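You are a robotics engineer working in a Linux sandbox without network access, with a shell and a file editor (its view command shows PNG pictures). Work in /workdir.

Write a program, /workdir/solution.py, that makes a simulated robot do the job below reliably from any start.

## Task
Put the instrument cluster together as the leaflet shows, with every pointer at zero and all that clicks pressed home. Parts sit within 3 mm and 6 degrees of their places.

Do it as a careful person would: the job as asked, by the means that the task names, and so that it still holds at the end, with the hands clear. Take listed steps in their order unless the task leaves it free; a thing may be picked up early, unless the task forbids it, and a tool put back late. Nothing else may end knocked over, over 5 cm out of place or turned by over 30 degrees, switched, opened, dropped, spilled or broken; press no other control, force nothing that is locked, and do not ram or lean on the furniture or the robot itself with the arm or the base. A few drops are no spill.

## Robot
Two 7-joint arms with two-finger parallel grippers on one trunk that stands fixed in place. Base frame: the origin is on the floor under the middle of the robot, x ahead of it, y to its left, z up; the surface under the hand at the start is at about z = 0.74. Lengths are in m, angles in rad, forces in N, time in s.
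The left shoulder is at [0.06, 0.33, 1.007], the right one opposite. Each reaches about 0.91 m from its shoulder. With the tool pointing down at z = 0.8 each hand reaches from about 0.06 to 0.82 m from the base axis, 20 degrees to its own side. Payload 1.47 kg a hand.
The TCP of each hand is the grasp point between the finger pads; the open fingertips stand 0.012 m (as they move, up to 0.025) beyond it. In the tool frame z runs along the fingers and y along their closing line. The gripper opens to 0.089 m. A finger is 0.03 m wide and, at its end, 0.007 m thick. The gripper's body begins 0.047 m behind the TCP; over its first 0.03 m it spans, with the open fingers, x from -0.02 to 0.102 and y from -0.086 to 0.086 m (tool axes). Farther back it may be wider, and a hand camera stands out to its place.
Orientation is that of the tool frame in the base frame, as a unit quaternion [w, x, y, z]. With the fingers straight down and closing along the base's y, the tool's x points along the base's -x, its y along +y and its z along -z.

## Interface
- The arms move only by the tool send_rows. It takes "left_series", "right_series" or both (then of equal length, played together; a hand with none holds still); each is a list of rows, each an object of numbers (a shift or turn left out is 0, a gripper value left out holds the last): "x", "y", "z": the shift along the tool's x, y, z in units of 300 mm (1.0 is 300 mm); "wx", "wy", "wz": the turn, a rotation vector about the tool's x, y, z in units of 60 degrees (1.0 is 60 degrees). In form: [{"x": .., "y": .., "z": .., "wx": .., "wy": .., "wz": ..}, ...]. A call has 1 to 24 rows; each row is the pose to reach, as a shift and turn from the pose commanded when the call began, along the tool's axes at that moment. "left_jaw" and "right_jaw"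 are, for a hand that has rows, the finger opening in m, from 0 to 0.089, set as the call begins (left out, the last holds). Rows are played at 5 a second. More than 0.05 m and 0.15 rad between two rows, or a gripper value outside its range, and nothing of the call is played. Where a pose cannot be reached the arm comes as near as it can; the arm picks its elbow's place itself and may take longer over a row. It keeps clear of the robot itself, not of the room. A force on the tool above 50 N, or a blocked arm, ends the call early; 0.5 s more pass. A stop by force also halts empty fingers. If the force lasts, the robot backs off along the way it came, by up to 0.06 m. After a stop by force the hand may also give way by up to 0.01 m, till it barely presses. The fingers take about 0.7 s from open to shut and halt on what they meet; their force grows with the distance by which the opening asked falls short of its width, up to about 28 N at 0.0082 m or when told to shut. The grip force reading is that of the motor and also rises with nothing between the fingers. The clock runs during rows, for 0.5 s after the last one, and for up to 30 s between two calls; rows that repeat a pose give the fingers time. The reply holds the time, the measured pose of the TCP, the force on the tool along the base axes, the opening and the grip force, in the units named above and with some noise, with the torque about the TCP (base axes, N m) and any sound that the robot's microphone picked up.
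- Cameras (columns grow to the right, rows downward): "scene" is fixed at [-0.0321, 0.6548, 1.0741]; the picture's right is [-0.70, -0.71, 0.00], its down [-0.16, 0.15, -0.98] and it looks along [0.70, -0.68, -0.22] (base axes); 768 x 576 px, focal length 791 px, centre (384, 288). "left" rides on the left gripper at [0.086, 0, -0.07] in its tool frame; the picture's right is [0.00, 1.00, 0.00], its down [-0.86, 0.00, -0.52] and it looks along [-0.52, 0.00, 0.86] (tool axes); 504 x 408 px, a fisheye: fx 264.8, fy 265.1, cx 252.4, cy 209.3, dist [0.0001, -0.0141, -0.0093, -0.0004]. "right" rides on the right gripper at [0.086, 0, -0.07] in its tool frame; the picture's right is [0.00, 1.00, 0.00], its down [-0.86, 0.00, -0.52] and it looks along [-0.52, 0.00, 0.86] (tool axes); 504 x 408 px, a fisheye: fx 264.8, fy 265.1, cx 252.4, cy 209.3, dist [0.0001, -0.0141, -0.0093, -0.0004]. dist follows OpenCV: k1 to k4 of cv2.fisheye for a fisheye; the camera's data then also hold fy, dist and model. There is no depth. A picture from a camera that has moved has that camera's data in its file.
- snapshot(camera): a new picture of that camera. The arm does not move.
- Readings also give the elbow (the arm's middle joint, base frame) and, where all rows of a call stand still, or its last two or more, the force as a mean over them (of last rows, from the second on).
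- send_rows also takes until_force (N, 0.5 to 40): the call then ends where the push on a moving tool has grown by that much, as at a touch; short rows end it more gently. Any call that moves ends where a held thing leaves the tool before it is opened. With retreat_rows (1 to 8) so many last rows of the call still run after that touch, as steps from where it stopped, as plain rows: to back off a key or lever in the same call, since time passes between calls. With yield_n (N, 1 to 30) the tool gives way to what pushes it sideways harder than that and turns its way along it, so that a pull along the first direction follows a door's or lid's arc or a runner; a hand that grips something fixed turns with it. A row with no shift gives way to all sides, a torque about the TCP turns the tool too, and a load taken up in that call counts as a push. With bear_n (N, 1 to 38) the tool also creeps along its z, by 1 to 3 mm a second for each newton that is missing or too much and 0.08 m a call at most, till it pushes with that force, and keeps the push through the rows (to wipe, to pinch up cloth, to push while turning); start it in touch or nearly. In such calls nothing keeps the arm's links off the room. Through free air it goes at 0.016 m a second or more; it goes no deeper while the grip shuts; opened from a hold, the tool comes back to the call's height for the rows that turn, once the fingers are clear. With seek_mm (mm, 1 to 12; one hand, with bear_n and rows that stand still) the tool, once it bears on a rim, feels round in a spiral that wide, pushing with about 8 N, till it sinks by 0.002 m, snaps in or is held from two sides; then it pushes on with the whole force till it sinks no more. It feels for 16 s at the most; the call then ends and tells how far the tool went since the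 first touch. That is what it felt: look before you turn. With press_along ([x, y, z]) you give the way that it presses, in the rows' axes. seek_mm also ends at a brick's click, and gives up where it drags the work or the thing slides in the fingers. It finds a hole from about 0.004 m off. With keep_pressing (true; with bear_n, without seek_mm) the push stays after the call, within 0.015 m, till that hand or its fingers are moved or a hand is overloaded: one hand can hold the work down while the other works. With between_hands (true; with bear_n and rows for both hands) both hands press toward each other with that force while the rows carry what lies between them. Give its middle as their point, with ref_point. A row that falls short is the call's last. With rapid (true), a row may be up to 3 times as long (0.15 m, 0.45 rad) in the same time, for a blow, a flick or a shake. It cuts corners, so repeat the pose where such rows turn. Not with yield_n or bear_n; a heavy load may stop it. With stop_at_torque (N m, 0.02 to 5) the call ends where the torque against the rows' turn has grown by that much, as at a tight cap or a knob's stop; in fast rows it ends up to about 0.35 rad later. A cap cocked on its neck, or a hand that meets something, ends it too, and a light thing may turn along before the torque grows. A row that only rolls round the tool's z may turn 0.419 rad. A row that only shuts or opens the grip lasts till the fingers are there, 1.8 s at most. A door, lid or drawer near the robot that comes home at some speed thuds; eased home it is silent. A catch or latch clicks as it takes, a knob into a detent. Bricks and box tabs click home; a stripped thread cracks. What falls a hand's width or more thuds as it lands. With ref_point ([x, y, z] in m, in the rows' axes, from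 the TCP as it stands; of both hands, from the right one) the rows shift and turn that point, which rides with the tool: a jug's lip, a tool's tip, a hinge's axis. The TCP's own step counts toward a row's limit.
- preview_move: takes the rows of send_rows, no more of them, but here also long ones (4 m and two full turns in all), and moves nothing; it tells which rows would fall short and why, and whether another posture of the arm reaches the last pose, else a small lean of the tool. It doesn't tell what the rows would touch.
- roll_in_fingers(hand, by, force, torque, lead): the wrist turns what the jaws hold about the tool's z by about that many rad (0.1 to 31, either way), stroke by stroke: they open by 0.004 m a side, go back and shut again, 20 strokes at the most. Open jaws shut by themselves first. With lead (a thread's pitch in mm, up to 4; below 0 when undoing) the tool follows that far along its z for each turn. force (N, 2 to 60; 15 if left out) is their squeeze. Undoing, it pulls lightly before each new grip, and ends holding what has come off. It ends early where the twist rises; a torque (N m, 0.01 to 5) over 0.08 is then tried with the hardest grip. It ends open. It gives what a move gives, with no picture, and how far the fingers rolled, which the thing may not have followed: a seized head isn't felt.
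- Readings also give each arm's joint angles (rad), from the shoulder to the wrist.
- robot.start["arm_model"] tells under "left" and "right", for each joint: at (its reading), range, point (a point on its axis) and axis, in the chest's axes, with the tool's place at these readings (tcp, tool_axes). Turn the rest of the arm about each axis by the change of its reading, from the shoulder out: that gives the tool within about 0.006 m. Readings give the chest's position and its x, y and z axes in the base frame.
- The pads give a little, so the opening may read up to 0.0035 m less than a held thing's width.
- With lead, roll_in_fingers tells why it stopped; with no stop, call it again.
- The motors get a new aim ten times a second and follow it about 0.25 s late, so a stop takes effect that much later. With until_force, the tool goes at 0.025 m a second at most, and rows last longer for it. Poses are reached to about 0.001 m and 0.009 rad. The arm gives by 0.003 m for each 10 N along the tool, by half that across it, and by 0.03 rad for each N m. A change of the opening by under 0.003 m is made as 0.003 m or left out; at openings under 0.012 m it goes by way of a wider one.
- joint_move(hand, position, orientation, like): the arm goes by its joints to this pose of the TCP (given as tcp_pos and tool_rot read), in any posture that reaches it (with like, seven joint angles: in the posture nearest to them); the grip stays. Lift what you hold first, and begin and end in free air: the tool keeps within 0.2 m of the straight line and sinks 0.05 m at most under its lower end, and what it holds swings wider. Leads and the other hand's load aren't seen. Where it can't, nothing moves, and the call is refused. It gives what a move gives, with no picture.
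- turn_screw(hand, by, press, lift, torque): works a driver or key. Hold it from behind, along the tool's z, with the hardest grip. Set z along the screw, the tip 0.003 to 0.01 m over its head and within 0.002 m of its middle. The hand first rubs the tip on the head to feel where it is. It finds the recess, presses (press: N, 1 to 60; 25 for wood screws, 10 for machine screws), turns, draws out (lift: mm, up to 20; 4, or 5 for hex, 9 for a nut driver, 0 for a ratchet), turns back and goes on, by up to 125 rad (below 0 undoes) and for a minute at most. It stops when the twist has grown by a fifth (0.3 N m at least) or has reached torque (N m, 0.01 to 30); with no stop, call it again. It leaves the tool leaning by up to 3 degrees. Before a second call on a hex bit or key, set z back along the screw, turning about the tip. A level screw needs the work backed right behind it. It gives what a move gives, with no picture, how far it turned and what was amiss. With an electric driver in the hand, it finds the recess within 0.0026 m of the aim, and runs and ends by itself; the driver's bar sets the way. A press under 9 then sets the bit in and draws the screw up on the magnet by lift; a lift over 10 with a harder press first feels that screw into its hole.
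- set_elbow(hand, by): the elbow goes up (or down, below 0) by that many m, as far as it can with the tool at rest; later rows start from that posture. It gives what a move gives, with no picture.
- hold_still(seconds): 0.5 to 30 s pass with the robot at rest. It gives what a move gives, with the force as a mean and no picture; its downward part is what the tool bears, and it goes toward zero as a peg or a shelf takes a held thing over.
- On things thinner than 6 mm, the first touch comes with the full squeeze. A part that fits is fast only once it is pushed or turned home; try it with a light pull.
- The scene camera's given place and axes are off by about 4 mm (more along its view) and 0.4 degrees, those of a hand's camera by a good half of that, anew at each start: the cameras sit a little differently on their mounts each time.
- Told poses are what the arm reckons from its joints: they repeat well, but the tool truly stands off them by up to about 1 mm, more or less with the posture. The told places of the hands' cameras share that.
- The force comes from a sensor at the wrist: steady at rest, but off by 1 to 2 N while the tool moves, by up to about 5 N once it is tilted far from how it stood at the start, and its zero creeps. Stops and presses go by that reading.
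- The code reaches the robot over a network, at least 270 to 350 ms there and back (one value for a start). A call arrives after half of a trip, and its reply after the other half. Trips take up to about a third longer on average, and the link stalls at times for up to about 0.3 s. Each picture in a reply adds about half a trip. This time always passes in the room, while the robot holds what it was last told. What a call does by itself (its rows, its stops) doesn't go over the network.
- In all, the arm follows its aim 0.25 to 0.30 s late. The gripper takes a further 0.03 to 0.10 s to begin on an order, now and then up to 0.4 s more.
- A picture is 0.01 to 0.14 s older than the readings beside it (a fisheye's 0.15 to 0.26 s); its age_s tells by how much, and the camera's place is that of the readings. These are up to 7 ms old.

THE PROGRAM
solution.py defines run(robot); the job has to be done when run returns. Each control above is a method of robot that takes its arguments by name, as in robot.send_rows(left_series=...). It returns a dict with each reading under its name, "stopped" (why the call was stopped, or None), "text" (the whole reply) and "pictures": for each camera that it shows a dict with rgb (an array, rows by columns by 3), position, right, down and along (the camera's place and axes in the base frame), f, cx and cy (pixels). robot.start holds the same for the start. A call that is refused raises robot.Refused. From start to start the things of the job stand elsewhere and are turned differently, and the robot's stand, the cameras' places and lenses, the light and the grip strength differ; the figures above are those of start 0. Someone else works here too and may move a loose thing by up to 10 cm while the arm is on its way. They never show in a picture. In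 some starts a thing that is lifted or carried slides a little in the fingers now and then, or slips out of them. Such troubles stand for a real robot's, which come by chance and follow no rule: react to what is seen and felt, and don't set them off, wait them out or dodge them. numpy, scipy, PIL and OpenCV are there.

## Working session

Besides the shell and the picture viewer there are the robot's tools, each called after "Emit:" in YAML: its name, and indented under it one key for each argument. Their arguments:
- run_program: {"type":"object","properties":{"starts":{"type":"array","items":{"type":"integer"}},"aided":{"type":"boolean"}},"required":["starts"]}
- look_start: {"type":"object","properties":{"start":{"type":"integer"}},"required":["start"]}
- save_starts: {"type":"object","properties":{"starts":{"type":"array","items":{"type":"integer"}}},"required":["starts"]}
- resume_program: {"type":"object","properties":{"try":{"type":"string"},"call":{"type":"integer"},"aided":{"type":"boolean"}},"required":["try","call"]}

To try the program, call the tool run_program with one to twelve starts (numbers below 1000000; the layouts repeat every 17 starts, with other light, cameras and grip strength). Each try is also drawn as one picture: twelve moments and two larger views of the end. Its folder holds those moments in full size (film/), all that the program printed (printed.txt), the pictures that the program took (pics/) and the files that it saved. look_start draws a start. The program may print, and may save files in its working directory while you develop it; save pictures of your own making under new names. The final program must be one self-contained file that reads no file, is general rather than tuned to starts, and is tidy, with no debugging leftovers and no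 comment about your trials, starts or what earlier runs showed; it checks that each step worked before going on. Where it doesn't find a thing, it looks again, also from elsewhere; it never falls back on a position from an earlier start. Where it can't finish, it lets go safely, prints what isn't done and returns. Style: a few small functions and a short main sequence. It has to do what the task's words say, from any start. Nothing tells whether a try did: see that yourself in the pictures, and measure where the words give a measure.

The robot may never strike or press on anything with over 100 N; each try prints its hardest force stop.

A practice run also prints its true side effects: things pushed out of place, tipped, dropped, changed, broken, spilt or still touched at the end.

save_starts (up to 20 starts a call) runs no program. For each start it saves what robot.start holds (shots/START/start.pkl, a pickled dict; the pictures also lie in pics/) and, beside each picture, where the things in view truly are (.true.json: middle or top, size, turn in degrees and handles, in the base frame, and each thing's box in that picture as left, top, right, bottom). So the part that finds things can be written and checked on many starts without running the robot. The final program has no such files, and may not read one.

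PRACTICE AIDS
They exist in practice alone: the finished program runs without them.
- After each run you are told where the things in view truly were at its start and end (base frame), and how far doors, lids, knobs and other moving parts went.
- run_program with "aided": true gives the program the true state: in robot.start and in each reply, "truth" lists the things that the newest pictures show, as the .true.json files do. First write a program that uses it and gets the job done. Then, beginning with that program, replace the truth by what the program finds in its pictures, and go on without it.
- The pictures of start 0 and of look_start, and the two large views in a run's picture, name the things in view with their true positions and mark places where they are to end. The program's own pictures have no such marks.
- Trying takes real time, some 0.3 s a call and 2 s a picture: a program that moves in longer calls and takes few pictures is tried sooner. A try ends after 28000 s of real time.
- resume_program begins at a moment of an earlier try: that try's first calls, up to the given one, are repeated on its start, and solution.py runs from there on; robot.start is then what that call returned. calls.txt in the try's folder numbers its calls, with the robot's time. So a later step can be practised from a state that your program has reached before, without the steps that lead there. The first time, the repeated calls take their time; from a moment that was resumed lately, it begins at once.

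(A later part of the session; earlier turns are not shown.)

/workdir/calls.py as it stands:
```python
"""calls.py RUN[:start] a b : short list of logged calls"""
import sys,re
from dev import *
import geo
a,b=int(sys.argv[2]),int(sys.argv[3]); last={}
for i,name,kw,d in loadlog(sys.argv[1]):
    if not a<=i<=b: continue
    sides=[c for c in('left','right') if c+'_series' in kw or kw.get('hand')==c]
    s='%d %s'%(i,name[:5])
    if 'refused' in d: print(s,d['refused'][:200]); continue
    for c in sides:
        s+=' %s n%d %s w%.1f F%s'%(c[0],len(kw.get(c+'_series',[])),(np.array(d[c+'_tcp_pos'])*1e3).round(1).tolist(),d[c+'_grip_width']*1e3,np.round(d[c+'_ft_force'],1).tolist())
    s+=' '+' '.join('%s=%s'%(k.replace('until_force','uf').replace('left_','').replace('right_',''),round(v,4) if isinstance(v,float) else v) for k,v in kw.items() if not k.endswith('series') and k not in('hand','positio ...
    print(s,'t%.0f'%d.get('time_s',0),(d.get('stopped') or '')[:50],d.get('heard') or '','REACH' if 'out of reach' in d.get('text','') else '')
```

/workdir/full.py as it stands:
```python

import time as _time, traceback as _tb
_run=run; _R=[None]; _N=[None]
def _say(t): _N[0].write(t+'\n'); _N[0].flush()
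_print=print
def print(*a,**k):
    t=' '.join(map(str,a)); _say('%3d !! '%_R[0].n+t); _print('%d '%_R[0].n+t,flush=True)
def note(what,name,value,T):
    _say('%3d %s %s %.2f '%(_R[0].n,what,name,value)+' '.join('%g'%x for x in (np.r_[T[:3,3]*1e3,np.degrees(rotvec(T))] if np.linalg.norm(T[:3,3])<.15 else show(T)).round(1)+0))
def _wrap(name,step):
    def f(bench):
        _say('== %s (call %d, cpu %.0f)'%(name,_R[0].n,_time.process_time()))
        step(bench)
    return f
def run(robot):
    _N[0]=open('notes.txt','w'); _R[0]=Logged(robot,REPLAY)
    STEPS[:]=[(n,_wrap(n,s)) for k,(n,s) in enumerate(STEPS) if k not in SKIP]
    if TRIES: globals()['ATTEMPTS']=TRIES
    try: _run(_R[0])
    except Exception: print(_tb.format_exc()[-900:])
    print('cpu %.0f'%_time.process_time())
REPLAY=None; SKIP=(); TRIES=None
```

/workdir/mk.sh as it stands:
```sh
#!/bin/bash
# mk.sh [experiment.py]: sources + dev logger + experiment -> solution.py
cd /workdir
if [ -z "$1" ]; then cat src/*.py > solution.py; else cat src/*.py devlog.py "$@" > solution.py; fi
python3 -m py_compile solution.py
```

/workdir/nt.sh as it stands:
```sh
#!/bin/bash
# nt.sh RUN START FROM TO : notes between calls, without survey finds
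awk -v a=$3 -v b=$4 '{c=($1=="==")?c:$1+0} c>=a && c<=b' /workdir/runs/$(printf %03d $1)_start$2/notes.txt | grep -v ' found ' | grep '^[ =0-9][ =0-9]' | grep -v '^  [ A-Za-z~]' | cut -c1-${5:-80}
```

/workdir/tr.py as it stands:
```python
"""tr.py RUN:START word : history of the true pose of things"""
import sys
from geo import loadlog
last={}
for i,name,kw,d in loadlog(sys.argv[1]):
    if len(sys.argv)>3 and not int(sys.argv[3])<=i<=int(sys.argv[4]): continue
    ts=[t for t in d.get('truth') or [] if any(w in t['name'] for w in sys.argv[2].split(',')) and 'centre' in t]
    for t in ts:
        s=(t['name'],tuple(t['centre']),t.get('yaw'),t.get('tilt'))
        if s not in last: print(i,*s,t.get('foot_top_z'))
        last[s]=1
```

```bash
cd /workdir && echo 'TRIES=2' > x.py; ./mk.sh full.py x.py; grep -h ' still ' runs/02[5-7]_start*/notes.txt | awk '{q=$(NF-6); if (q<0.5) print}' | head -20
```

```text
248 still lamp 0.05 0 0 0 0 0 0
338 still lamp 0.32 -1.1 0.1 -2.3 0 -0.2 0
344 still lamp 0.23 -0.9 0 -1.4 0 -0.4 0
350 still lamp 0.26 -0.7 0 -1.8 0 -0.5 0
356 still lamp 0.24 -0.8 0 -1.4 0 0.3 0
362 still lamp 0.44 1.1 0.1 -4.3 0 1.6 0
368 still lamp 0.20 -0.6 0 -1.3 0 0 0
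393 still lamp 0.18 0.9 0 -1.1 0 -0.1 0
399 still lamp 0.25 0.6 0.1 -2.8 0 -0.5 0
405 still lamp 0.26 0.4 0 -0.8 0 1.9 0
411 still lamp 0.24 0.8 0 -1 0 0.3 0
417 still lamp 0.23 0.3 0 -1.1 0 1.3 0
423 still lamp 0.25 -0.3 0.1 -1.9 0 -1.9 0
274 still lamp 0.48 0.7 0 0.2 0 0 0
350 still lamp 0.23 -1 0 -0.2 0 -0.3 0
356 still lamp 0.21 -0.3 0 -1.3 0 0.3 0
362 still lamp 0.35 1.9 0 -1.6 0 0.8 0
368 still lamp 0.24 -0.5 0 -0.4 0 -0.2 0
374 still lamp 0.23 -0.9 0 -2.3 0 -0.2 0
380 still lamp 0.25 -0.9 0 -0.6 0 -0.6 0
```

Emit:
run_program:
  starts: [14,10,4,9,11,12,13,15,16,18,19,23]
  aided: true

```text
start 14: the program ran to its end; ended at 982 s after 530 calls; force stops 0; side effects: none; picture: runs/028_start14/film.png
truly, at the start (base frame, m): cluster circuit board middle [0.753, -0.03, 0.786], turned -90.0 degrees; dial plate middle [0.753, 0.255, 0.763], turned -90.0 degrees; blue dial lamp middle [0.869, 0.189, 0.746], turned -82.0 degrees; blue dial lamp middle [0.513, 0.222, 0.754], turned -38.0 degrees; blue dial lamp middle [0.841, 0.054, 0.746], turned 172.0 degrees; blue dial lamp middle [0.707, 0.212, 0.754], turned -171.0 degrees; mileage display middle [0.629, 0.39, 0.756], turned 86.0 degrees; long orange pointer middle [0.594, 0.179, 0.759], turned -90.0 degrees; long orange pointer middle [0.594, 0.287, 0.759], turned -90.0 degrees; short orange pointer middle [0.6, 0.227, 0.759], turned -90.0 degrees; short orange pointer middle [0.6, 0.335, 0.759], turned -90.0 degrees; black cluster hood middle [0.614, -0.398, 0.759], turned 101.0 degrees; clear cluster lens middle [0.75, -0.373, 0.763], turned -84.0 degrees; red trip button middle [0.555, 0.329, 0.754], turned 96.0 degrees; wide blue kit board middle [0.665, 0.108, 0.75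], turned -90.0 degrees; cluster housing middle [0.603, -0.03, 0.763], turned -90.0 degrees
truly, at the end (base frame, m): cluster circuit board middle [0.602, -0.029, 0.782], turned -90.0 degrees; dial plate middle [0.753, 0.255, 0.763], turned -90.0 degrees; blue dial lamp middle [0.573, 0.05, 0.763], turned -22.0 degrees; blue dial lamp middle [0.629, -0.008, 0.763], turned 87.0 degrees; blue dial lamp middle [0.629, -0.05, 0.763], turned 152.0 degrees; blue dial lamp middle [0.707, 0.212, 0.754], turned -171.0 degrees; mileage display middle [0.569, -0.028, 0.763], turned -90.0 degrees; long orange pointer middle [0.594, 0.179, 0.759], turned -90.0 degrees; long orange pointer middle [0.594, 0.287, 0.759], turned -90.0 degrees; short orange pointer middle [0.6, 0.227, 0.759], turned -90.0 degrees; short orange pointer middle [0.6, 0.335, 0.759], turned -90.0 degrees; black cluster hood middle [0.614, -0.398, 0.759], turned 101.0 degrees; clear cluster lens middle [0.75, -0.373, 0.763], turned -84.0 degrees; red trip button middle [0.555, 0.329, 0.754], turned 96.0 degrees; small blue kit board middle [0.67, -0.381, 0.753], turned -84.0 degrees
430 lamp: the dial plate cannot be reached
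526 lamp: the dial plate cannot be reached
530 Not done: lamp, dial plate, pointer, pointer, pointer, pointer, hood, lens, catches of the lens, button
530 cpu 427

start 10: the program ran to its end; ended at 1211 s after 689 calls; force stops 0; side effects: none; picture: runs/028_start10/film.png
truly, at the start (base frame, m): cluster circuit board middle [0.703, 0.07, 0.786], turned -90.0 degrees; dial plate middle [0.764, 0.42, 0.759], turned -173.0 degrees; blue dial lamp middle [0.795, 0.326, 0.746], turned 28.0 degrees; blue dial lamp middle [0.792, 0.243, 0.746], turned -12.0 degrees; blue dial lamp middle [0.794, 0.187, 0.746], turned 93.0 degrees; blue dial lamp middle [0.634, 0.28, 0.754], turned -75.0 degrees; mileage display middle [0.605, 0.45, 0.76], turned -90.0 degrees; long orange pointer middle [0.544, 0.279, 0.759], turned -90.0 degrees; long orange pointer middle [0.544, 0.387, 0.759], turned -90.0 degrees; short orange pointer middle [0.55, 0.327, 0.759], turned -90.0 degrees; short orange pointer middle [0.55, 0.435, 0.759], turned -90.0 degrees; black cluster hood middle [0.528, -0.28, 0.759], turned 107.0 degrees; clear cluster lens middle [0.71, -0.246, 0.763], turned -86.0 degrees; red trip button middle [0.451, 0.365, 0.746], turned 125.0 degrees; wide blue kit board middle [0.615, 0.208, 0.75], turned -90.0 degrees; cluster housing middle [0.553, 0.07, 0.763], turned -90.0 degrees
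truly, at the end (base frame, m): cluster circuit board middle [0.552, 0.069, 0.782], turned -90.0 degrees; dial plate middle [0.552, 0.069, 0.773], turned -90.0 degrees; mileage display middle [0.519, 0.069, 0.763], turned -90.0 degrees; long orange pointer middle [0.549, 0.03, 0.783], turned -90.0 degrees; long orange pointer middle [0.549, 0.126, 0.783], turned -91.0 degrees; short orange pointer middle [0.547, 0.177, 0.783], turned -92.0 degrees; short orange pointer middle [0.547, -0.033, 0.783], turned -89.0 degrees; black cluster hood middle [0.552, 0.07, 0.784], turned 90.0 degrees; clear cluster lens middle [0.552, 0.07, 0.792], turned -90.0 degrees; red trip button middle [0.516, -0.039, 0.807], turned 35.0 degrees; small blue kit board middle [0.63, -0.251, 0.753], turned -86.0 degrees; wide blue kit board middle [0.615, 0.208, 0.75], turned -90.0 degrees
689 The cluster is put together.
689 cpu 139

start 4: the program ran to its end; ended at 1545 s after 873 calls; force stops 0; side effects: none; picture: runs/028_start4/film.png
truly, at the start (base frame, m): cluster circuit board middle [0.703, 0.02, 0.786], turned -90.0 degrees; dial plate middle [0.703, 0.305, 0.763], turned -90.0 degrees; blue dial lamp middle [0.476, 0.053, 0.754], turned -38.0 degrees; blue dial lamp middle [0.478, 0.093, 0.754], turned -58.0 degrees; blue dial lamp middle [0.485, 0.311, 0.754], turned -98.0 degrees; blue dial lamp middle [0.798, 0.331, 0.746], turned -56.0 degrees; mileage display middle [0.474, 0.391, 0.756], turned 120.0 degrees; long orange pointer middle [0.544, 0.229, 0.759], turned -90.0 degrees; long orange pointer middle [0.544, 0.337, 0.759], turned -90.0 degrees; short orange pointer middle [0.55, 0.277, 0.759], turned -90.0 degrees; short orange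 pointer middle [0.55, 0.385, 0.759], turned -90.0 degrees; black cluster hood middle [0.543, -0.327, 0.759], turned -81.0 degrees; clear cluster lens middle [0.69, -0.305, 0.763], turned -81.0 degrees; red trip button middle [0.619, 0.177, 0.754], turned 83.0 degrees; cluster housing middle [0.553, 0.02, 0.763], turned -90.0 degrees; wide blue kit board middle [0.615, 0.158, 0.75], turned -90.0 degrees
truly, at the end (base frame, m): cluster circuit board middle [0.552, 0.02, 0.782], turned -90.0 degrees; dial plate middle [0.552, 0.02, 0.773], turned -90.0 degrees; mileage display middle [0.519, 0.02, 0.763], turned -90.0 degrees; long orange pointer middle [0.55, -0.019, 0.783], turned -90.0 degrees; long orange pointer middle [0.55, 0.077, 0.783], turned -90.0 degrees; short orange pointer middle [0.547, -0.082, 0.783], turned -91.0 degrees; short orange pointer middle [0.549, 0.128, 0.783], turned -92.0 degrees; black cluster hood middle [0.553, 0.02, 0.784], turned -90.0 degrees; clear cluster lens middle [0.553, 0.02, 0.792], turned -90.0 degrees; red trip button middle [0.516, -0.088, 0.807], turned 13.0 degrees; small blue kit board middle [0.611, -0.317, 0.753], turned -81.0 degrees
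191 display: the display slipped
873 The cluster is put together.
873 cpu 215

start 9: the program ran to its end; ended at 996 s after 520 calls; force stops 0; side effects: none; picture: runs/028_start9/film.png
truly, at the start (base frame, m): cluster circuit board middle [0.653, -0.08, 0.786], turned -90.0 degrees; dial plate middle [0.653, 0.205, 0.763], turned -90.0 degrees; blue dial lamp middle [0.734, 0.101, 0.746], turned -128.0 degrees; blue dial lamp middle [0.43, 0.086, 0.754], turned -29.0 degrees; blue dial lamp middle [0.747, 0.042, 0.746], turned -18.0 degrees; blue dial lamp middle [0.734, 0.131, 0.746], turned -4.0 degrees; mileage display middle [0.448, 0.354, 0.748], turned 173.0 degrees; long orange pointer middle [0.494, 0.129, 0.759], turned -90.0 degrees; long orange pointer middle [0.494, 0.237, 0.759], turned -90.0 degrees; short orange pointer middle [0.5, 0.177, 0.759], turned -90.0 degrees; short orange pointer middle [0.5, 0.285, 0.759], turned -90.0 degrees; black cluster hood middle [0.479, -0.436, 0.759], turned 99.0 degrees; clear cluster lens middle [0.655, -0.405, 0.763], turned -94.0 degrees; red trip button middle [0.427, -0.004, 0.754], turned -1.0 degrees; cluster housing middle [0.503, -0.08, 0.763], turned -90.0 degrees; small blue kit board middle [0.575, -0.4, 0.753], turned -94.0 degrees
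truly, at the end (base frame, m): cluster circuit board middle [0.503, -0.079, 0.782], turned -90.0 degrees; dial plate middle [0.653, 0.205, 0.763], turned -90.0 degrees; blue dial lamp middle [0.473, -0.001, 0.763], turned -176.0 degrees; blue dial lamp middle [0.475, -0.165, 0.767], turned 100.0 degrees; blue dial lamp middle [0.53, -0.1, 0.763], turned -11.0 degrees; blue dial lamp middle [0.53, -0.058, 0.763], turned -174.0 degrees; mileage display middle [0.47, -0.08, 0.763], turned -90.0 degrees; long orange pointer middle [0.494, 0.129, 0.759], turned -90.0 degrees; long orange pointer middle [0.494, 0.237, 0.759], turned -90.0 degrees; short orange pointer middle [0.5, 0.177, 0.759], turned -90.0 degrees; short orange pointer middle [0.5, 0.285, 0.759], turned -90.0 degrees; black cluster hood middle [0.479, -0.436, 0.759], turned 99.0 degrees; clear cluster lens middle [0.655, -0.405, 0.763], turned -94.0 degrees; red trip button middle [0.427, -0.004, 0.754], turned -1.0 degrees; small blue kit board middle [0.575, -0.4, 0.753], turned -94.0 degrees
422 lamp: the lamp did not click
516 lamp: the lamp cannot be reached
520 Not done: lamp, dial plate, pointer, pointer, pointer, pointer, hood, lens, catches of the lens, button
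520 cpu 271

start 11: the program ran to its end; ended at 1027 s after 537 calls; force stops 0; side effects: none; picture: runs/028_start11/film.png
truly, at the start (base frame, m): cluster circuit board middle [0.653, 0.02, 0.786], turned -90.0 degrees; dial plate middle [0.657, 0.387, 0.759], turned 105.0 degrees; blue dial lamp middle [0.515, 0.169, 0.754], turned -94.0 degrees; blue dial lamp middle [0.424, 0.325, 0.754], turned 1.0 degrees; blue dial lamp middle [0.748, 0.131, 0.746], turned 62.0 degrees; blue dial lamp middle [0.439, 0.371, 0.754], turned 40.0 degrees; mileage display middle [0.411, 0.424, 0.756], turned 141.0 degrees; long orange pointer middle [0.494, 0.229, 0.759], turned -90.0 degrees; long orange pointer middle [0.494, 0.337, 0.759], turned -90.0 degrees; short orange pointer middle [0.5, 0.277, 0.759], turned -90.0 degrees; short orange pointer middle [0.5, 0.385, 0.759], turned -90.0 degrees; black cluster hood middle [0.516, -0.286, 0.759], turned -90.0 degrees; clear cluster lens middle [0.664, -0.286, 0.763], turned -90.0 degrees; red trip button middle [0.734, 0.226, 0.746], turned 169.0 degrees; cluster housing middle [0.503, 0.02, 0.763], turned -90.0 degrees; wide blue kit board middle [0.565, 0.158, 0.75], turned -90.0 degrees
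truly, at the end (base frame, m): cluster circuit board middle [0.502, 0.019, 0.782], turned -90.0 degrees; dial plate middle [0.657, 0.387, 0.759], turned 105.0 degrees; blue dial lamp middle [0.529, -0.002, 0.763], turned -12.0 degrees; blue dial lamp middle [0.529, 0.04, 0.763], turned -148.0 degrees; blue dial lamp middle [0.473, 0.098, 0.763], turned -28.0 degrees; blue dial lamp middle [0.474, -0.068, 0.767], turned 78.0 degrees; mileage display middle [0.469, 0.019, 0.763], turned -90.0 degrees; long orange pointer middle [0.494, 0.229, 0.759], turned -90.0 degrees; long orange pointer middle [0.494, 0.337, 0.759], turned -90.0 degrees; short orange pointer middle [0.5, 0.277, 0.759], turned -90.0 degrees; short orange pointer middle [0.5, 0.385, 0.759], turned -90.0 degrees; black cluster hood middle [0.516, -0.286, 0.759], turned -90.0 degrees; clear cluster lens middle [0.664, -0.286, 0.763], turned -90.0 degrees; red trip button middle [0.734, 0.226, 0.746], turned 169.0 degrees; small blue kit board middle [0.584, -0.286, 0.753], turned -90.0 degrees; wide blue kit board middle [0.565, 0.158, 0.75], turned -90.0 degrees
359 lamp: the lamp did not click
533 lamp: the lamp could not be taken
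537 Not done: lamp, dial plate, pointer, pointer, pointer, pointer, hood, lens, catches of the lens, button
537 cpu 281

start 12: the program ran to its end; ended at 1443 s after 836 calls; force stops 0; side effects: none; picture: runs/028_start12/film.png
truly, at the start (base frame, m): cluster circuit board middle [0.603, 0.02, 0.786], turned -90.0 degrees; dial plate middle [0.603, 0.305, 0.763], turned -90.0 degrees; blue dial lamp middle [0.399, 0.229, 0.754], turned 170.0 degrees; blue dial lamp middle [0.493, 0.178, 0.754], turned 36.0 degrees; blue dial lamp middle [0.362, 0.182, 0.754], turned -9.0 degrees; blue dial lamp middle [0.365, 0.309, 0.754], turned -60.0 degrees; mileage display middle [0.586, 0.451, 0.749], turned 179.0 degrees; long orange pointer middle [0.444, 0.229, 0.759], turned -90.0 degrees; long orange pointer middle [0.444, 0.337, 0.759], turned -90.0 degrees; short orange pointer middle [0.45, 0.277, 0.759], turned -90.0 degrees; short orange pointer middle [0.45, 0.385, 0.759], turned -90.0 degrees; black cluster hood middle [0.403, -0.36, 0.759], turned -80.0 degrees; clear cluster lens middle [0.597, -0.296, 0.763], turned -92.0 degrees; red trip button middle [0.683, 0.354, 0.746], turned 142.0 degrees; cluster housing middle [0.453, 0.02, 0.763], turned -90.0 degrees; wide blue kit board middle [0.515, 0.158, 0.75], turned -90.0 degrees
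truly, at the end (base frame, m): cluster circuit board middle [0.453, 0.019, 0.782], turned -90.0 degrees; dial plate middle [0.453, 0.019, 0.773], turned -90.0 degrees; mileage display middle [0.42, 0.019, 0.763], turned -90.0 degrees; long orange pointer middle [0.45, -0.021, 0.783], turned -89.0 degrees; long orange pointer middle [0.45, 0.075, 0.783], turned -89.0 degrees; short orange pointer middle [0.448, 0.126, 0.783], turned -90.0 degrees; short orange pointer middle [0.448, -0.083, 0.783], turned -91.0 degrees; black cluster hood middle [0.453, 0.02, 0.784], turned -90.0 degrees; clear cluster lens middle [0.453, 0.02, 0.792], turned -90.0 degrees; red trip button middle [0.417, -0.089, 0.807], turned 52.0 degrees; small blue kit board middle [0.517, -0.293, 0.753], turned -92.0 degrees; wide blue kit board middle [0.515, 0.158, 0.75], turned -90.0 degrees
619 pointer: the short pointer did not go in
836 The cluster is put together.
836 cpu 154

start 13: the program ran to its end; ended at 820 s after 434 calls; force stops 0; side effects: none; picture: runs/028_start13/film.png
truly, at the start (base frame, m): cluster circuit board middle [0.653, -0.03, 0.786], turned -90.0 degrees; dial plate middle [0.72, 0.317, 0.759], turned 44.0 degrees; blue dial lamp middle [0.742, 0.026, 0.746], turned -3.0 degrees; blue dial lamp middle [0.432, 0.255, 0.754], turned 32.0 degrees; blue dial lamp middle [0.412, 0.134, 0.754], turned -73.0 degrees; blue dial lamp middle [0.472, 0.333, 0.754], turned 17.0 degrees; mileage display middle [0.421, 0.39, 0.756], turned -92.0 degrees; long orange pointer middle [0.494, 0.179, 0.759], turned -90.0 degrees; long orange pointer middle [0.494, 0.287, 0.759], turned -90.0 degrees; short orange pointer middle [0.5, 0.227,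 0.759], turned -90.0 degrees; short orange pointer middle [0.5, 0.335, 0.759], turned -90.0 degrees; black cluster hood middle [0.489, -0.448, 0.759], turned 78.0 degrees; clear cluster lens middle [0.649, -0.358, 0.763], turned -93.0 degrees; red trip button middle [0.444, 0.124, 0.754], turned -170.0 degrees; cluster housing middle [0.503, -0.03, 0.763], turned -90.0 degrees; wide blue kit board middle [0.565, 0.108, 0.75], turned -90.0 degrees
truly, at the end (base frame, m): cluster circuit board middle [0.502, -0.029, 0.782], turned -90.0 degrees; dial plate middle [0.72, 0.317, 0.759], turned 44.0 degrees; blue dial lamp middle [0.529, -0.05, 0.763], turned 12.0 degrees; blue dial lamp middle [0.473, 0.05, 0.763], turned 161.0 degrees; blue dial lamp middle [0.529, -0.008, 0.763], turned -60.0 degrees; blue dial lamp middle [0.445, 0.204, 0.758], turned 144.0 degrees; mileage display middle [0.469, -0.029, 0.763], turned -90.0 degrees; long orange pointer middle [0.494, 0.179, 0.759], turned -90.0 degrees; long orange pointer middle [0.495, 0.287, 0.759], turned -93.0 degrees; short orange pointer middle [0.5, 0.227, 0.759], turned -90.0 degrees; short orange pointer middle [0.5, 0.335, 0.759], turned -90.0 degrees; black cluster hood middle [0.489, -0.448, 0.759], turned 78.0 degrees; clear cluster lens middle [0.649, -0.358, 0.763], turned -93.0 degrees; red trip button middle [0.444, 0.124, 0.754], turned -170.0 degrees; small blue kit board middle [0.569, -0.354, 0.753], turned -93.0 degrees
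373 lamp: there is no way in for the lamp
424 lamp: there is no way in for the lamp
434 Not done: lamp, dial plate, pointer, pointer, pointer, pointer, hood, lens, catches of the lens, button
434 cpu 170

start 15: the program ran to its end; ended at 1379 s after 774 calls; force stops 0; side effects: none; picture: runs/028_start15/film.png
truly, at the start (base frame, m): cluster circuit board middle [0.653, 0.07, 0.786], turned -90.0 degrees; dial plate middle [0.728, 0.427, 0.759], turned 176.0 degrees; blue dial lamp middle [0.401, 0.365, 0.746], turned -70.0 degrees; blue dial lamp middle [0.431, 0.353, 0.754], turned 24.0 degrees; blue dial lamp middle [0.549, 0.237, 0.754], turned -17.0 degrees; blue dial lamp middle [0.588, 0.233, 0.754], turned 39.0 degrees; mileage display middle [0.424, 0.444, 0.756], turned 145.0 degrees; long orange pointer middle [0.494, 0.279, 0.759], turned -90.0 degrees; long orange pointer middle [0.494, 0.387, 0.759], turned -90.0 degrees; short orange pointer middle [0.5, 0.327, 0.759], turned -90.0 degrees; short orange pointer middle [0.5, 0.435, 0.759], turned -90.0 degrees; black cluster hood middle [0.494, -0.295, 0.759], turned -93.0 degrees; clear cluster lens middle [0.671, -0.25, 0.763], turned -88.0 degrees; red trip button middle [0.456, 0.24, 0.754], turned 8.0 degrees; cluster housing middle [0.503, 0.07, 0.763], turned -90.0 degrees; wide blue kit board middle [0.565, 0.208, 0.75], turned -90.0 degrees
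truly, at the end (base frame, m): cluster circuit board middle [0.503, 0.071, 0.782], turned -90.0 degrees; dial plate middle [0.503, 0.071, 0.773], turned -90.0 degrees; mileage display middle [0.47, 0.071, 0.763], turned -89.0 degrees; long orange pointer middle [0.501, 0.031, 0.783], turned -89.0 degrees; long orange pointer middle [0.501, 0.127, 0.783], turned -90.0 degrees; short orange pointer middle [0.498, -0.032, 0.783], turned -87.0 degrees; short orange pointer middle [0.499, 0.178, 0.783], turned -89.0 degrees; black cluster hood middle [0.503, 0.07, 0.784], turned -90.0 degrees; clear cluster lens middle [0.503, 0.07, 0.792], turned -90.0 degrees; red trip button middle [0.467, -0.037, 0.807], turned -83.0 degrees; small blue kit board middle [0.591, -0.253, 0.753], turned -88.0 degrees; wide blue kit board middle [0.565, 0.208, 0.75], turned -90.0 degrees
403 lamp: the lamp did not click
774 The cluster is put together.
774 cpu 202

start 16: the program ran to its end; ended at 1364 s after 777 calls; force stops 0; side effects: none; picture: runs/028_start16/film.png
truly, at the start (base frame, m): cluster circuit board middle [0.603, -0.03, 0.786], turned -90.0 degrees; dial plate middle [0.64, 0.34, 0.759], turned -174.0 degrees; blue dial lamp middle [0.404, 0.333, 0.754], turned 139.0 degrees; blue dial lamp middle [0.361, 0.148, 0.754], turned 90.0 degrees; blue dial lamp middle [0.392, 0.212, 0.754], turned -167.0 degrees; blue dial lamp middle [0.688, 0.175, 0.746], turned -50.0 degrees; mileage display middle [0.484, 0.381, 0.756], turned -123.0 degrees; long orange pointer middle [0.444, 0.179, 0.759], turned -90.0 degrees; long orange pointer middle [0.444, 0.287, 0.759], turned -90.0 degrees; short orange pointer middle [0.45, 0.227, 0.759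], turned -90.0 degrees; short orange pointer middle [0.45, 0.335, 0.759], turned -90.0 degrees; black cluster hood middle [0.446, -0.439, 0.759], turned 108.0 degrees; clear cluster lens middle [0.623, -0.366, 0.763], turned -90.0 degrees; red trip button middle [0.365, 0.26, 0.754], turned 55.0 degrees; cluster housing middle [0.453, -0.03, 0.763], turned -90.0 degrees; wide blue kit board middle [0.515, 0.108, 0.75], turned -90.0 degrees
truly, at the end (base frame, m): cluster circuit board middle [0.454, -0.029, 0.782], turned -90.0 degrees; dial plate middle [0.453, -0.029, 0.773], turned -90.0 degrees; mileage display middle [0.421, -0.029, 0.763], turned -90.0 degrees; long orange pointer middle [0.451, -0.068, 0.783], turned -90.0 degrees; long orange pointer middle [0.451, 0.028, 0.783], turned -90.0 degrees; short orange pointer middle [0.449, -0.131, 0.783], turned -92.0 degrees; short orange pointer middle [0.449, 0.079, 0.783], turned -89.0 degrees; black cluster hood middle [0.453, -0.03, 0.784], turned 90.0 degrees; clear cluster lens middle [0.453, -0.03, 0.792], turned -90.0 degrees; red trip button middle [0.418, -0.137, 0.807], turned -35.0 degrees; small blue kit board middle [0.543, -0.367, 0.753], turned -90.0 degrees
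376 lamp: the lamp did not click
777 The cluster is put together.
777 cpu 204

start 18: the program ran to its end; ended at 1325 s after 760 calls; force stops 0; side effects: none; picture: runs/028_start18/film.png
truly, at the start (base frame, m): cluster circuit board middle [0.653, 0.02, 0.786], turned -90.0 degrees; dial plate middle [0.726, 0.319, 0.759], turned 1.0 degrees; blue dial lamp middle [0.553, 0.2, 0.754], turned 11.0 degrees; blue dial lamp middle [0.528, 0.296, 0.754], turned -91.0 degrees; blue dial lamp middle [0.446, 0.245, 0.754], turned -42.0 degrees; blue dial lamp middle [0.413, 0.266, 0.754], turned -146.0 degrees; mileage display middle [0.601, 0.41, 0.756], turned -105.0 degrees; long orange pointer middle [0.494, 0.229, 0.759], turned -90.0 degrees; long orange pointer middle [0.494, 0.337, 0.759], turned -90.0 degrees; short orange pointer middle [0.5, 0.277, 0.759], turned -90.0 degrees; short orange pointer middle [0.5, 0.385, 0.759], turned -90.0 degrees; black cluster hood middle [0.504, -0.302, 0.759], turned -97.0 degrees; clear cluster lens middle [0.651, -0.32, 0.763], turned -97.0 degrees; red trip button middle [0.404, 0.079, 0.746], turned 121.0 degrees; cluster housing middle [0.503, 0.02, 0.763], turned -90.0 degrees; small blue kit board middle [0.572, -0.31, 0.753], turned -97.0 degrees
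truly, at the end (base frame, m): cluster circuit board middle [0.503, 0.02, 0.782], turned -90.0 degrees; dial plate middle [0.503, 0.02, 0.773], turned -90.0 degrees; mileage display middle [0.47, 0.02, 0.763], turned -90.0 degrees; long orange pointer middle [0.501, -0.019, 0.783], turned -91.0 degrees; long orange pointer middle [0.501, 0.076, 0.783], turned -90.0 degrees; short orange pointer middle [0.499, -0.082, 0.783], turned -91.0 degrees; black cluster hood middle [0.503, 0.02, 0.784], turned -90.0 degrees; clear cluster lens middle [0.503, 0.02, 0.792], turned -90.0 degrees; red trip button middle [0.467, -0.088, 0.807], turned 30.0 degrees; small blue kit board middle [0.572, -0.31, 0.753], turned -97.0 degrees; wide blue kit board middle [0.565, 0.158, 0.75], turned -90.0 degrees
760 The cluster is put together.
760 cpu 150

start 19: the program ran to its end; ended at 812 s after 430 calls; force stops 0; side effects: none; picture: runs/028_start19/film.png
truly, at the start (base frame, m): cluster circuit board middle [0.703, -0.03, 0.786], turned -90.0 degrees; dial plate middle [0.749, 0.304, 0.759], turned 15.0 degrees; blue dial lamp middle [0.581, 0.306, 0.754], turned -21.0 degrees; blue dial lamp middle [0.481, 0.053, 0.754], turned -37.0 degrees; blue dial lamp middle [0.484, 0.154, 0.754], turned -111.0 degrees; blue dial lamp middle [0.427, 0.248, 0.746], turned -124.0 degrees; mileage display middle [0.505, 0.379, 0.756], turned -51.0 degrees; long orange pointer middle [0.544, 0.179, 0.759], turned -90.0 degrees; long orange pointer middle [0.544, 0.287, 0.759], turned -90.0 degrees; short orange pointer middle [0.55, 0.227, 0.759], turned -90.0 degrees; short orange pointer middle [0.55, 0.335, 0.759], turned -90.0 degrees; black cluster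 hood middle [0.545, -0.377, 0.759], turned -80.0 degrees; clear cluster lens middle [0.691, -0.351, 0.763], turned -80.0 degrees; red trip button middle [0.627, 0.141, 0.754], turned 156.0 degrees; cluster housing middle [0.553, -0.03, 0.763], turned -90.0 degrees; small blue kit board middle [0.612, -0.365, 0.753], turned -80.0 degrees
truly, at the end (base frame, m): cluster circuit board middle [0.553, -0.029, 0.782], turned -90.0 degrees; dial plate middle [0.75, 0.304, 0.759], turned 15.0 degrees; blue dial lamp middle [0.58, -0.008, 0.763], turned -171.0 degrees; blue dial lamp middle [0.523, 0.05, 0.763], turned -3.0 degrees; blue dial lamp middle [0.524, -0.113, 0.767], turned 82.0 degrees; blue dial lamp middle [0.58, -0.05, 0.763], turned 14.0 degrees; mileage display middle [0.52, -0.029, 0.763], turned -89.0 degrees; black cluster hood middle [0.545, -0.377, 0.759], turned -80.0 degrees; clear cluster lens middle [0.691, -0.351, 0.763], turned -80.0 degrees; small blue kit board middle [0.612, -0.365, 0.753], turned -80.0 degrees
386 lamp: the lamp did not click
426 lamp: the lamp cannot be reached
430 Not done: lamp, dial plate, pointer, pointer, pointer, pointer, hood, lens, catches of the lens, button
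430 cpu 189

start 23: the program ran to its end; ended at 1680 s after 921 calls; force stops 0; side effects: none; picture: runs/028_start23/film.png
truly, at the start (base frame, m): cluster circuit board middle [0.553, -0.08, 0.786], turned -90.0 degrees; dial plate middle [0.606, 0.267, 0.759], turned 42.0 degrees; blue dial lamp middle [0.648, -0.036, 0.746], turned 150.0 degrees; blue dial lamp middle [0.351, 0.262, 0.754], turned 19.0 degrees; blue dial lamp middle [0.315, 0.168, 0.754], turned -71.0 degrees; blue dial lamp middle [0.633, 0.082, 0.746], turned 62.0 degrees; mileage display middle [0.397, 0.317, 0.756], turned -164.0 degrees; long orange pointer middle [0.394, 0.129, 0.759], turned -90.0 degrees; long orange pointer middle [0.394, 0.237, 0.759], turned -90.0 degrees; short orange pointer middle [0.4, 0.177, 0.759], turned -90.0 degrees; short orange pointer middle [0.4, 0.285, 0.759], turned -90.0 degrees; black cluster hood middle [0.334, -0.46, 0.758], turned 87.0 degrees; clear cluster lens middle [0.545, -0.385, 0.763], turned -90.0 degrees; red trip button middle [0.34, 0.083, 0.754], turned 104.0 degrees; cluster housing middle [0.403, -0.08, 0.763], turned -90.0 degrees; wide blue kit board middle [0.465, 0.058, 0.75], turned -90.0 degrees
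truly, at the end (base frame, m): cluster circuit board middle [0.402, -0.081, 0.782], turned -90.0 degrees; dial plate middle [0.402, -0.08, 0.773], turned -90.0 degrees; mileage display middle [0.369, -0.081, 0.763], turned -90.0 degrees; long orange pointer middle [0.4, -0.12, 0.783], turned -90.0 degrees; long orange pointer middle [0.4, -0.024, 0.783], turned -90.0 degrees; short orange pointer middle [0.398, -0.183, 0.783], turned -91.0 degrees; short orange pointer middle [0.398, 0.027, 0.783], turned -91.0 degrees; black cluster hood middle [0.403, -0.08, 0.784], turned 90.0 degrees; clear cluster lens middle [0.403, -0.08, 0.792], turned -90.0 degrees; red trip button middle [0.366, -0.189, 0.807], turned 14.0 degrees; small blue kit board middle [0.465, -0.385, 0.753], turned -90.0 degrees; return label middle [0.65, 0.66, 0.815], turned -90.0 degrees; label feeder middle [0.676, 0.66, 0.777], turned -90.0 degrees; red tape gun middle [0.588, 0.811, 0.769], turned 0.0 degrees
157 lamp: the lamp is no longer there
427 lamp: the lamp did not click
573 dial plate: the dial plate does not lie right
921 The cluster is put together.
921 cpu 351
```

```bash
cd /workdir; ./nt.sh 28 9 400 424; python3 calls.py 28:9 403 422;  python3 tr.py 28:9 lamp 403 422 | grep -v '0\.763'; ./nt.sh 28 19 360 388; python3 tr.py 28:19 lamp 365 386 | grep -v '0\.763'
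```

```text
406 plan right 3.40 475 -159 787.5 -90.1 180
410 in hand lamp 0.61 -0.4 0 -0.4 0 0 0
410 remeasure circuit board 0.82 -1.1 -1.2 -0.3 0 0 0.1
411 touch lamp -6.31 469.9 -158.1 795.6 -90.2 179.9
414 over  -1.70 0.1 0.2 -1.7 -0.1 -0.1 -0.1
416 pressed lamp 0.00 0.2 -0.3 -1.8 -0.3 0 -0.3
418 plan right 2.12 473.9 -158.1 792 -90.2 180
422 top  4.22 473.9 -158.1 792 -90.2 180
422 !! lamp: the lamp did not click
== lamp (call 426, cpu 132)
403 send_ l n2 [533.4, 110.9, 846.0] w15.9 F[-0.2, 0.1, 0.5] jaw=0.0157 t759   
404 send_ l n5 [533.8, 163.3, 876.2] w15.9 F[-0.1, -0.2, 0.5]  t761   
405 joint l n0 [393.6, 499.9, 945.2] w15.9 F[-0.4, 0.1, -0.7]  t764   
406 send_ l n2 [392.8, 499.9, 945.0] w15.9 F[-0.4, 0.3, -0.8]  t765   
407 send_ r n1 [533.4, 70.8, 874.4] w11.6 F[-0.3, -0.1, -0.4]  t766   
408 joint r n0 [475.2, -159.5, 874.8] w11.6 F[-0.2, 0.1, -0.5]  t768   
409 send_ r n3 [474.8, -158.5, 827.9] w11.6 F[-0.1, -0.3, -0.1]  t770   
410 snaps camera=right t0   
411 send_ r n8 [469.9, -158.1, 795.6] w11.6 F[-0.4, 0.0, 0.2] uf=4 t773 stopped in row 8 (right hand): the force on the to  
412 send_ r n3 [474.0, -164.2, 799.7] w11.6 F[-0.3, 0.0, -0.6] uf=4 t775   
413 send_ r n2 [473.5, -164.4, 797.6] w11.6 F[-0.3, 0.0, -0.5] uf=4 t776   
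414 send_ r n6 [474.0, -164.3, 789.4] w11.6 F[0.0, 0.1, -0.4] uf=2.0 t778 stopped in row 6 (right hand): the force on the to  
415 send_ r n14 [474.1, -164.3, 789.3] w11.6 F[-0.2, -0.2, -0.4] uf=19 t781 stopped in row 9 (right hand): the force on the to  
416 send_ r n2 [473.6, -164.4, 789.3] w11.6 F[1.4, -0.4, -0.5]  t782   
417 send_ r n2 [474.3, -164.2, 791.1] w16.5 F[1.1, -0.3, 2.9] jaw=0.0166 t783   
418 send_ r n3 [473.5, -164.5, 814.4] w16.8 F[-0.4, -0.2, -0.6]  t785   
419 send_ r n4 [474.1, -158.2, 807.8] w7.5 F[-0.3, -0.1, -0.5] jaw=0.0075 t787   
420 send_ r n2 [473.9, -157.9, 804.0] w7.5 F[0.0, -0.3, -0.3] uf=4 t788   
421 send_ r n3 [473.3, -157.9, 801.7] w7.5 F[-0.1, 0.0, -0.5] uf=4 t790   
422 send_ r n9 [474.2, -157.7, 796.2] w7.5 F[-0.3, 0.0, 0.4] uf=2.0 t792 stopped in row 5 (right hand): the force on the to  
403 blue dial lamp (0.533, 0.082, 0.853) 102.0 30 [0.841, 0.865]
407 blue dial lamp (0.533, 0.082, 0.855) 102.0 30 [0.843, 0.867]
408 blue dial lamp (0.475, -0.159, 0.853) 100.0 0 [0.843, 0.863]
409 blue dial lamp (0.474, -0.159, 0.806) 100.0 1 [0.796, 0.816]
411 blue dial lamp (0.469, -0.158, 0.773) 100.0 0 [0.764, 0.783]
412 blue dial lamp (0.474, -0.164, 0.778) 100.0 0 [0.768, 0.788]
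413 blue dial lamp (0.473, -0.164, 0.775) 100.0 0 [0.766, 0.785]
414 blue dial lamp (0.474, -0.164, 0.767) 100.0 0 [0.758, 0.777]
416 blue dial lamp (0.473, -0.164, 0.767) 100.0 1 [0.758, 0.777]
417 blue dial lamp (0.474, -0.165, 0.767) 100.0 0 [0.757, 0.777]
422 blue dial lamp (0.475, -0.165, 0.767) 100.0 2 [0.757, 0.777]
360 hand-over lamp 0.76 -0.1 1 -1.1 0 0 0
369 plan right 7.61 522.4 -107.4 787.6 -90.2 180
373 in hand lamp 0.63 -0.3 0 -0.3 0 0 0
373 remeasure circuit board 0.85 -0.4 0.1 0 0 0 0
375 touch lamp -5.45 517.8 -107.3 795.3 -90.2 179.8
378 over  -0.80 -0.3 0.4 -0.8 0 0 0
380 pressed lamp 0.00 -0.3 0.4 -0.8 0.1 0.1 0
382 plan right 2.11 522.5 -107.2 791.5 -90.1 180
386 top  9.40 522.5 -107.2 791.5 -90.1 180
386 !! lamp: the lamp did not click
== lamp (call 390, cpu 123)
365 blue dial lamp (0.583, 0.132, 0.852) 81.0 30 [0.84, 0.864]
370 blue dial lamp (0.583, 0.132, 0.854) 81.0 30 [0.842, 0.866]
371 blue dial lamp (0.523, -0.108, 0.852) 82.0 0 [0.842, 0.862]
372 blue dial lamp (0.523, -0.108, 0.806) 82.0 0 [0.796, 0.815]
373 blue dial lamp (0.523, -0.109, 0.806) 82.0 0 [0.796, 0.815]
376 blue dial lamp (0.523, -0.113, 0.777) 82.0 0 [0.767, 0.786]
377 blue dial lamp (0.523, -0.113, 0.775) 82.0 0 [0.765, 0.784]
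378 blue dial lamp (0.523, -0.113, 0.767) 82.0 0 [0.758, 0.777]
381 blue dial lamp (0.524, -0.113, 0.767) 82.0 0 [0.757, 0.777]
386 blue dial lamp (0.524, -0.113, 0.767) 82.0 1 [0.757, 0.777]
```

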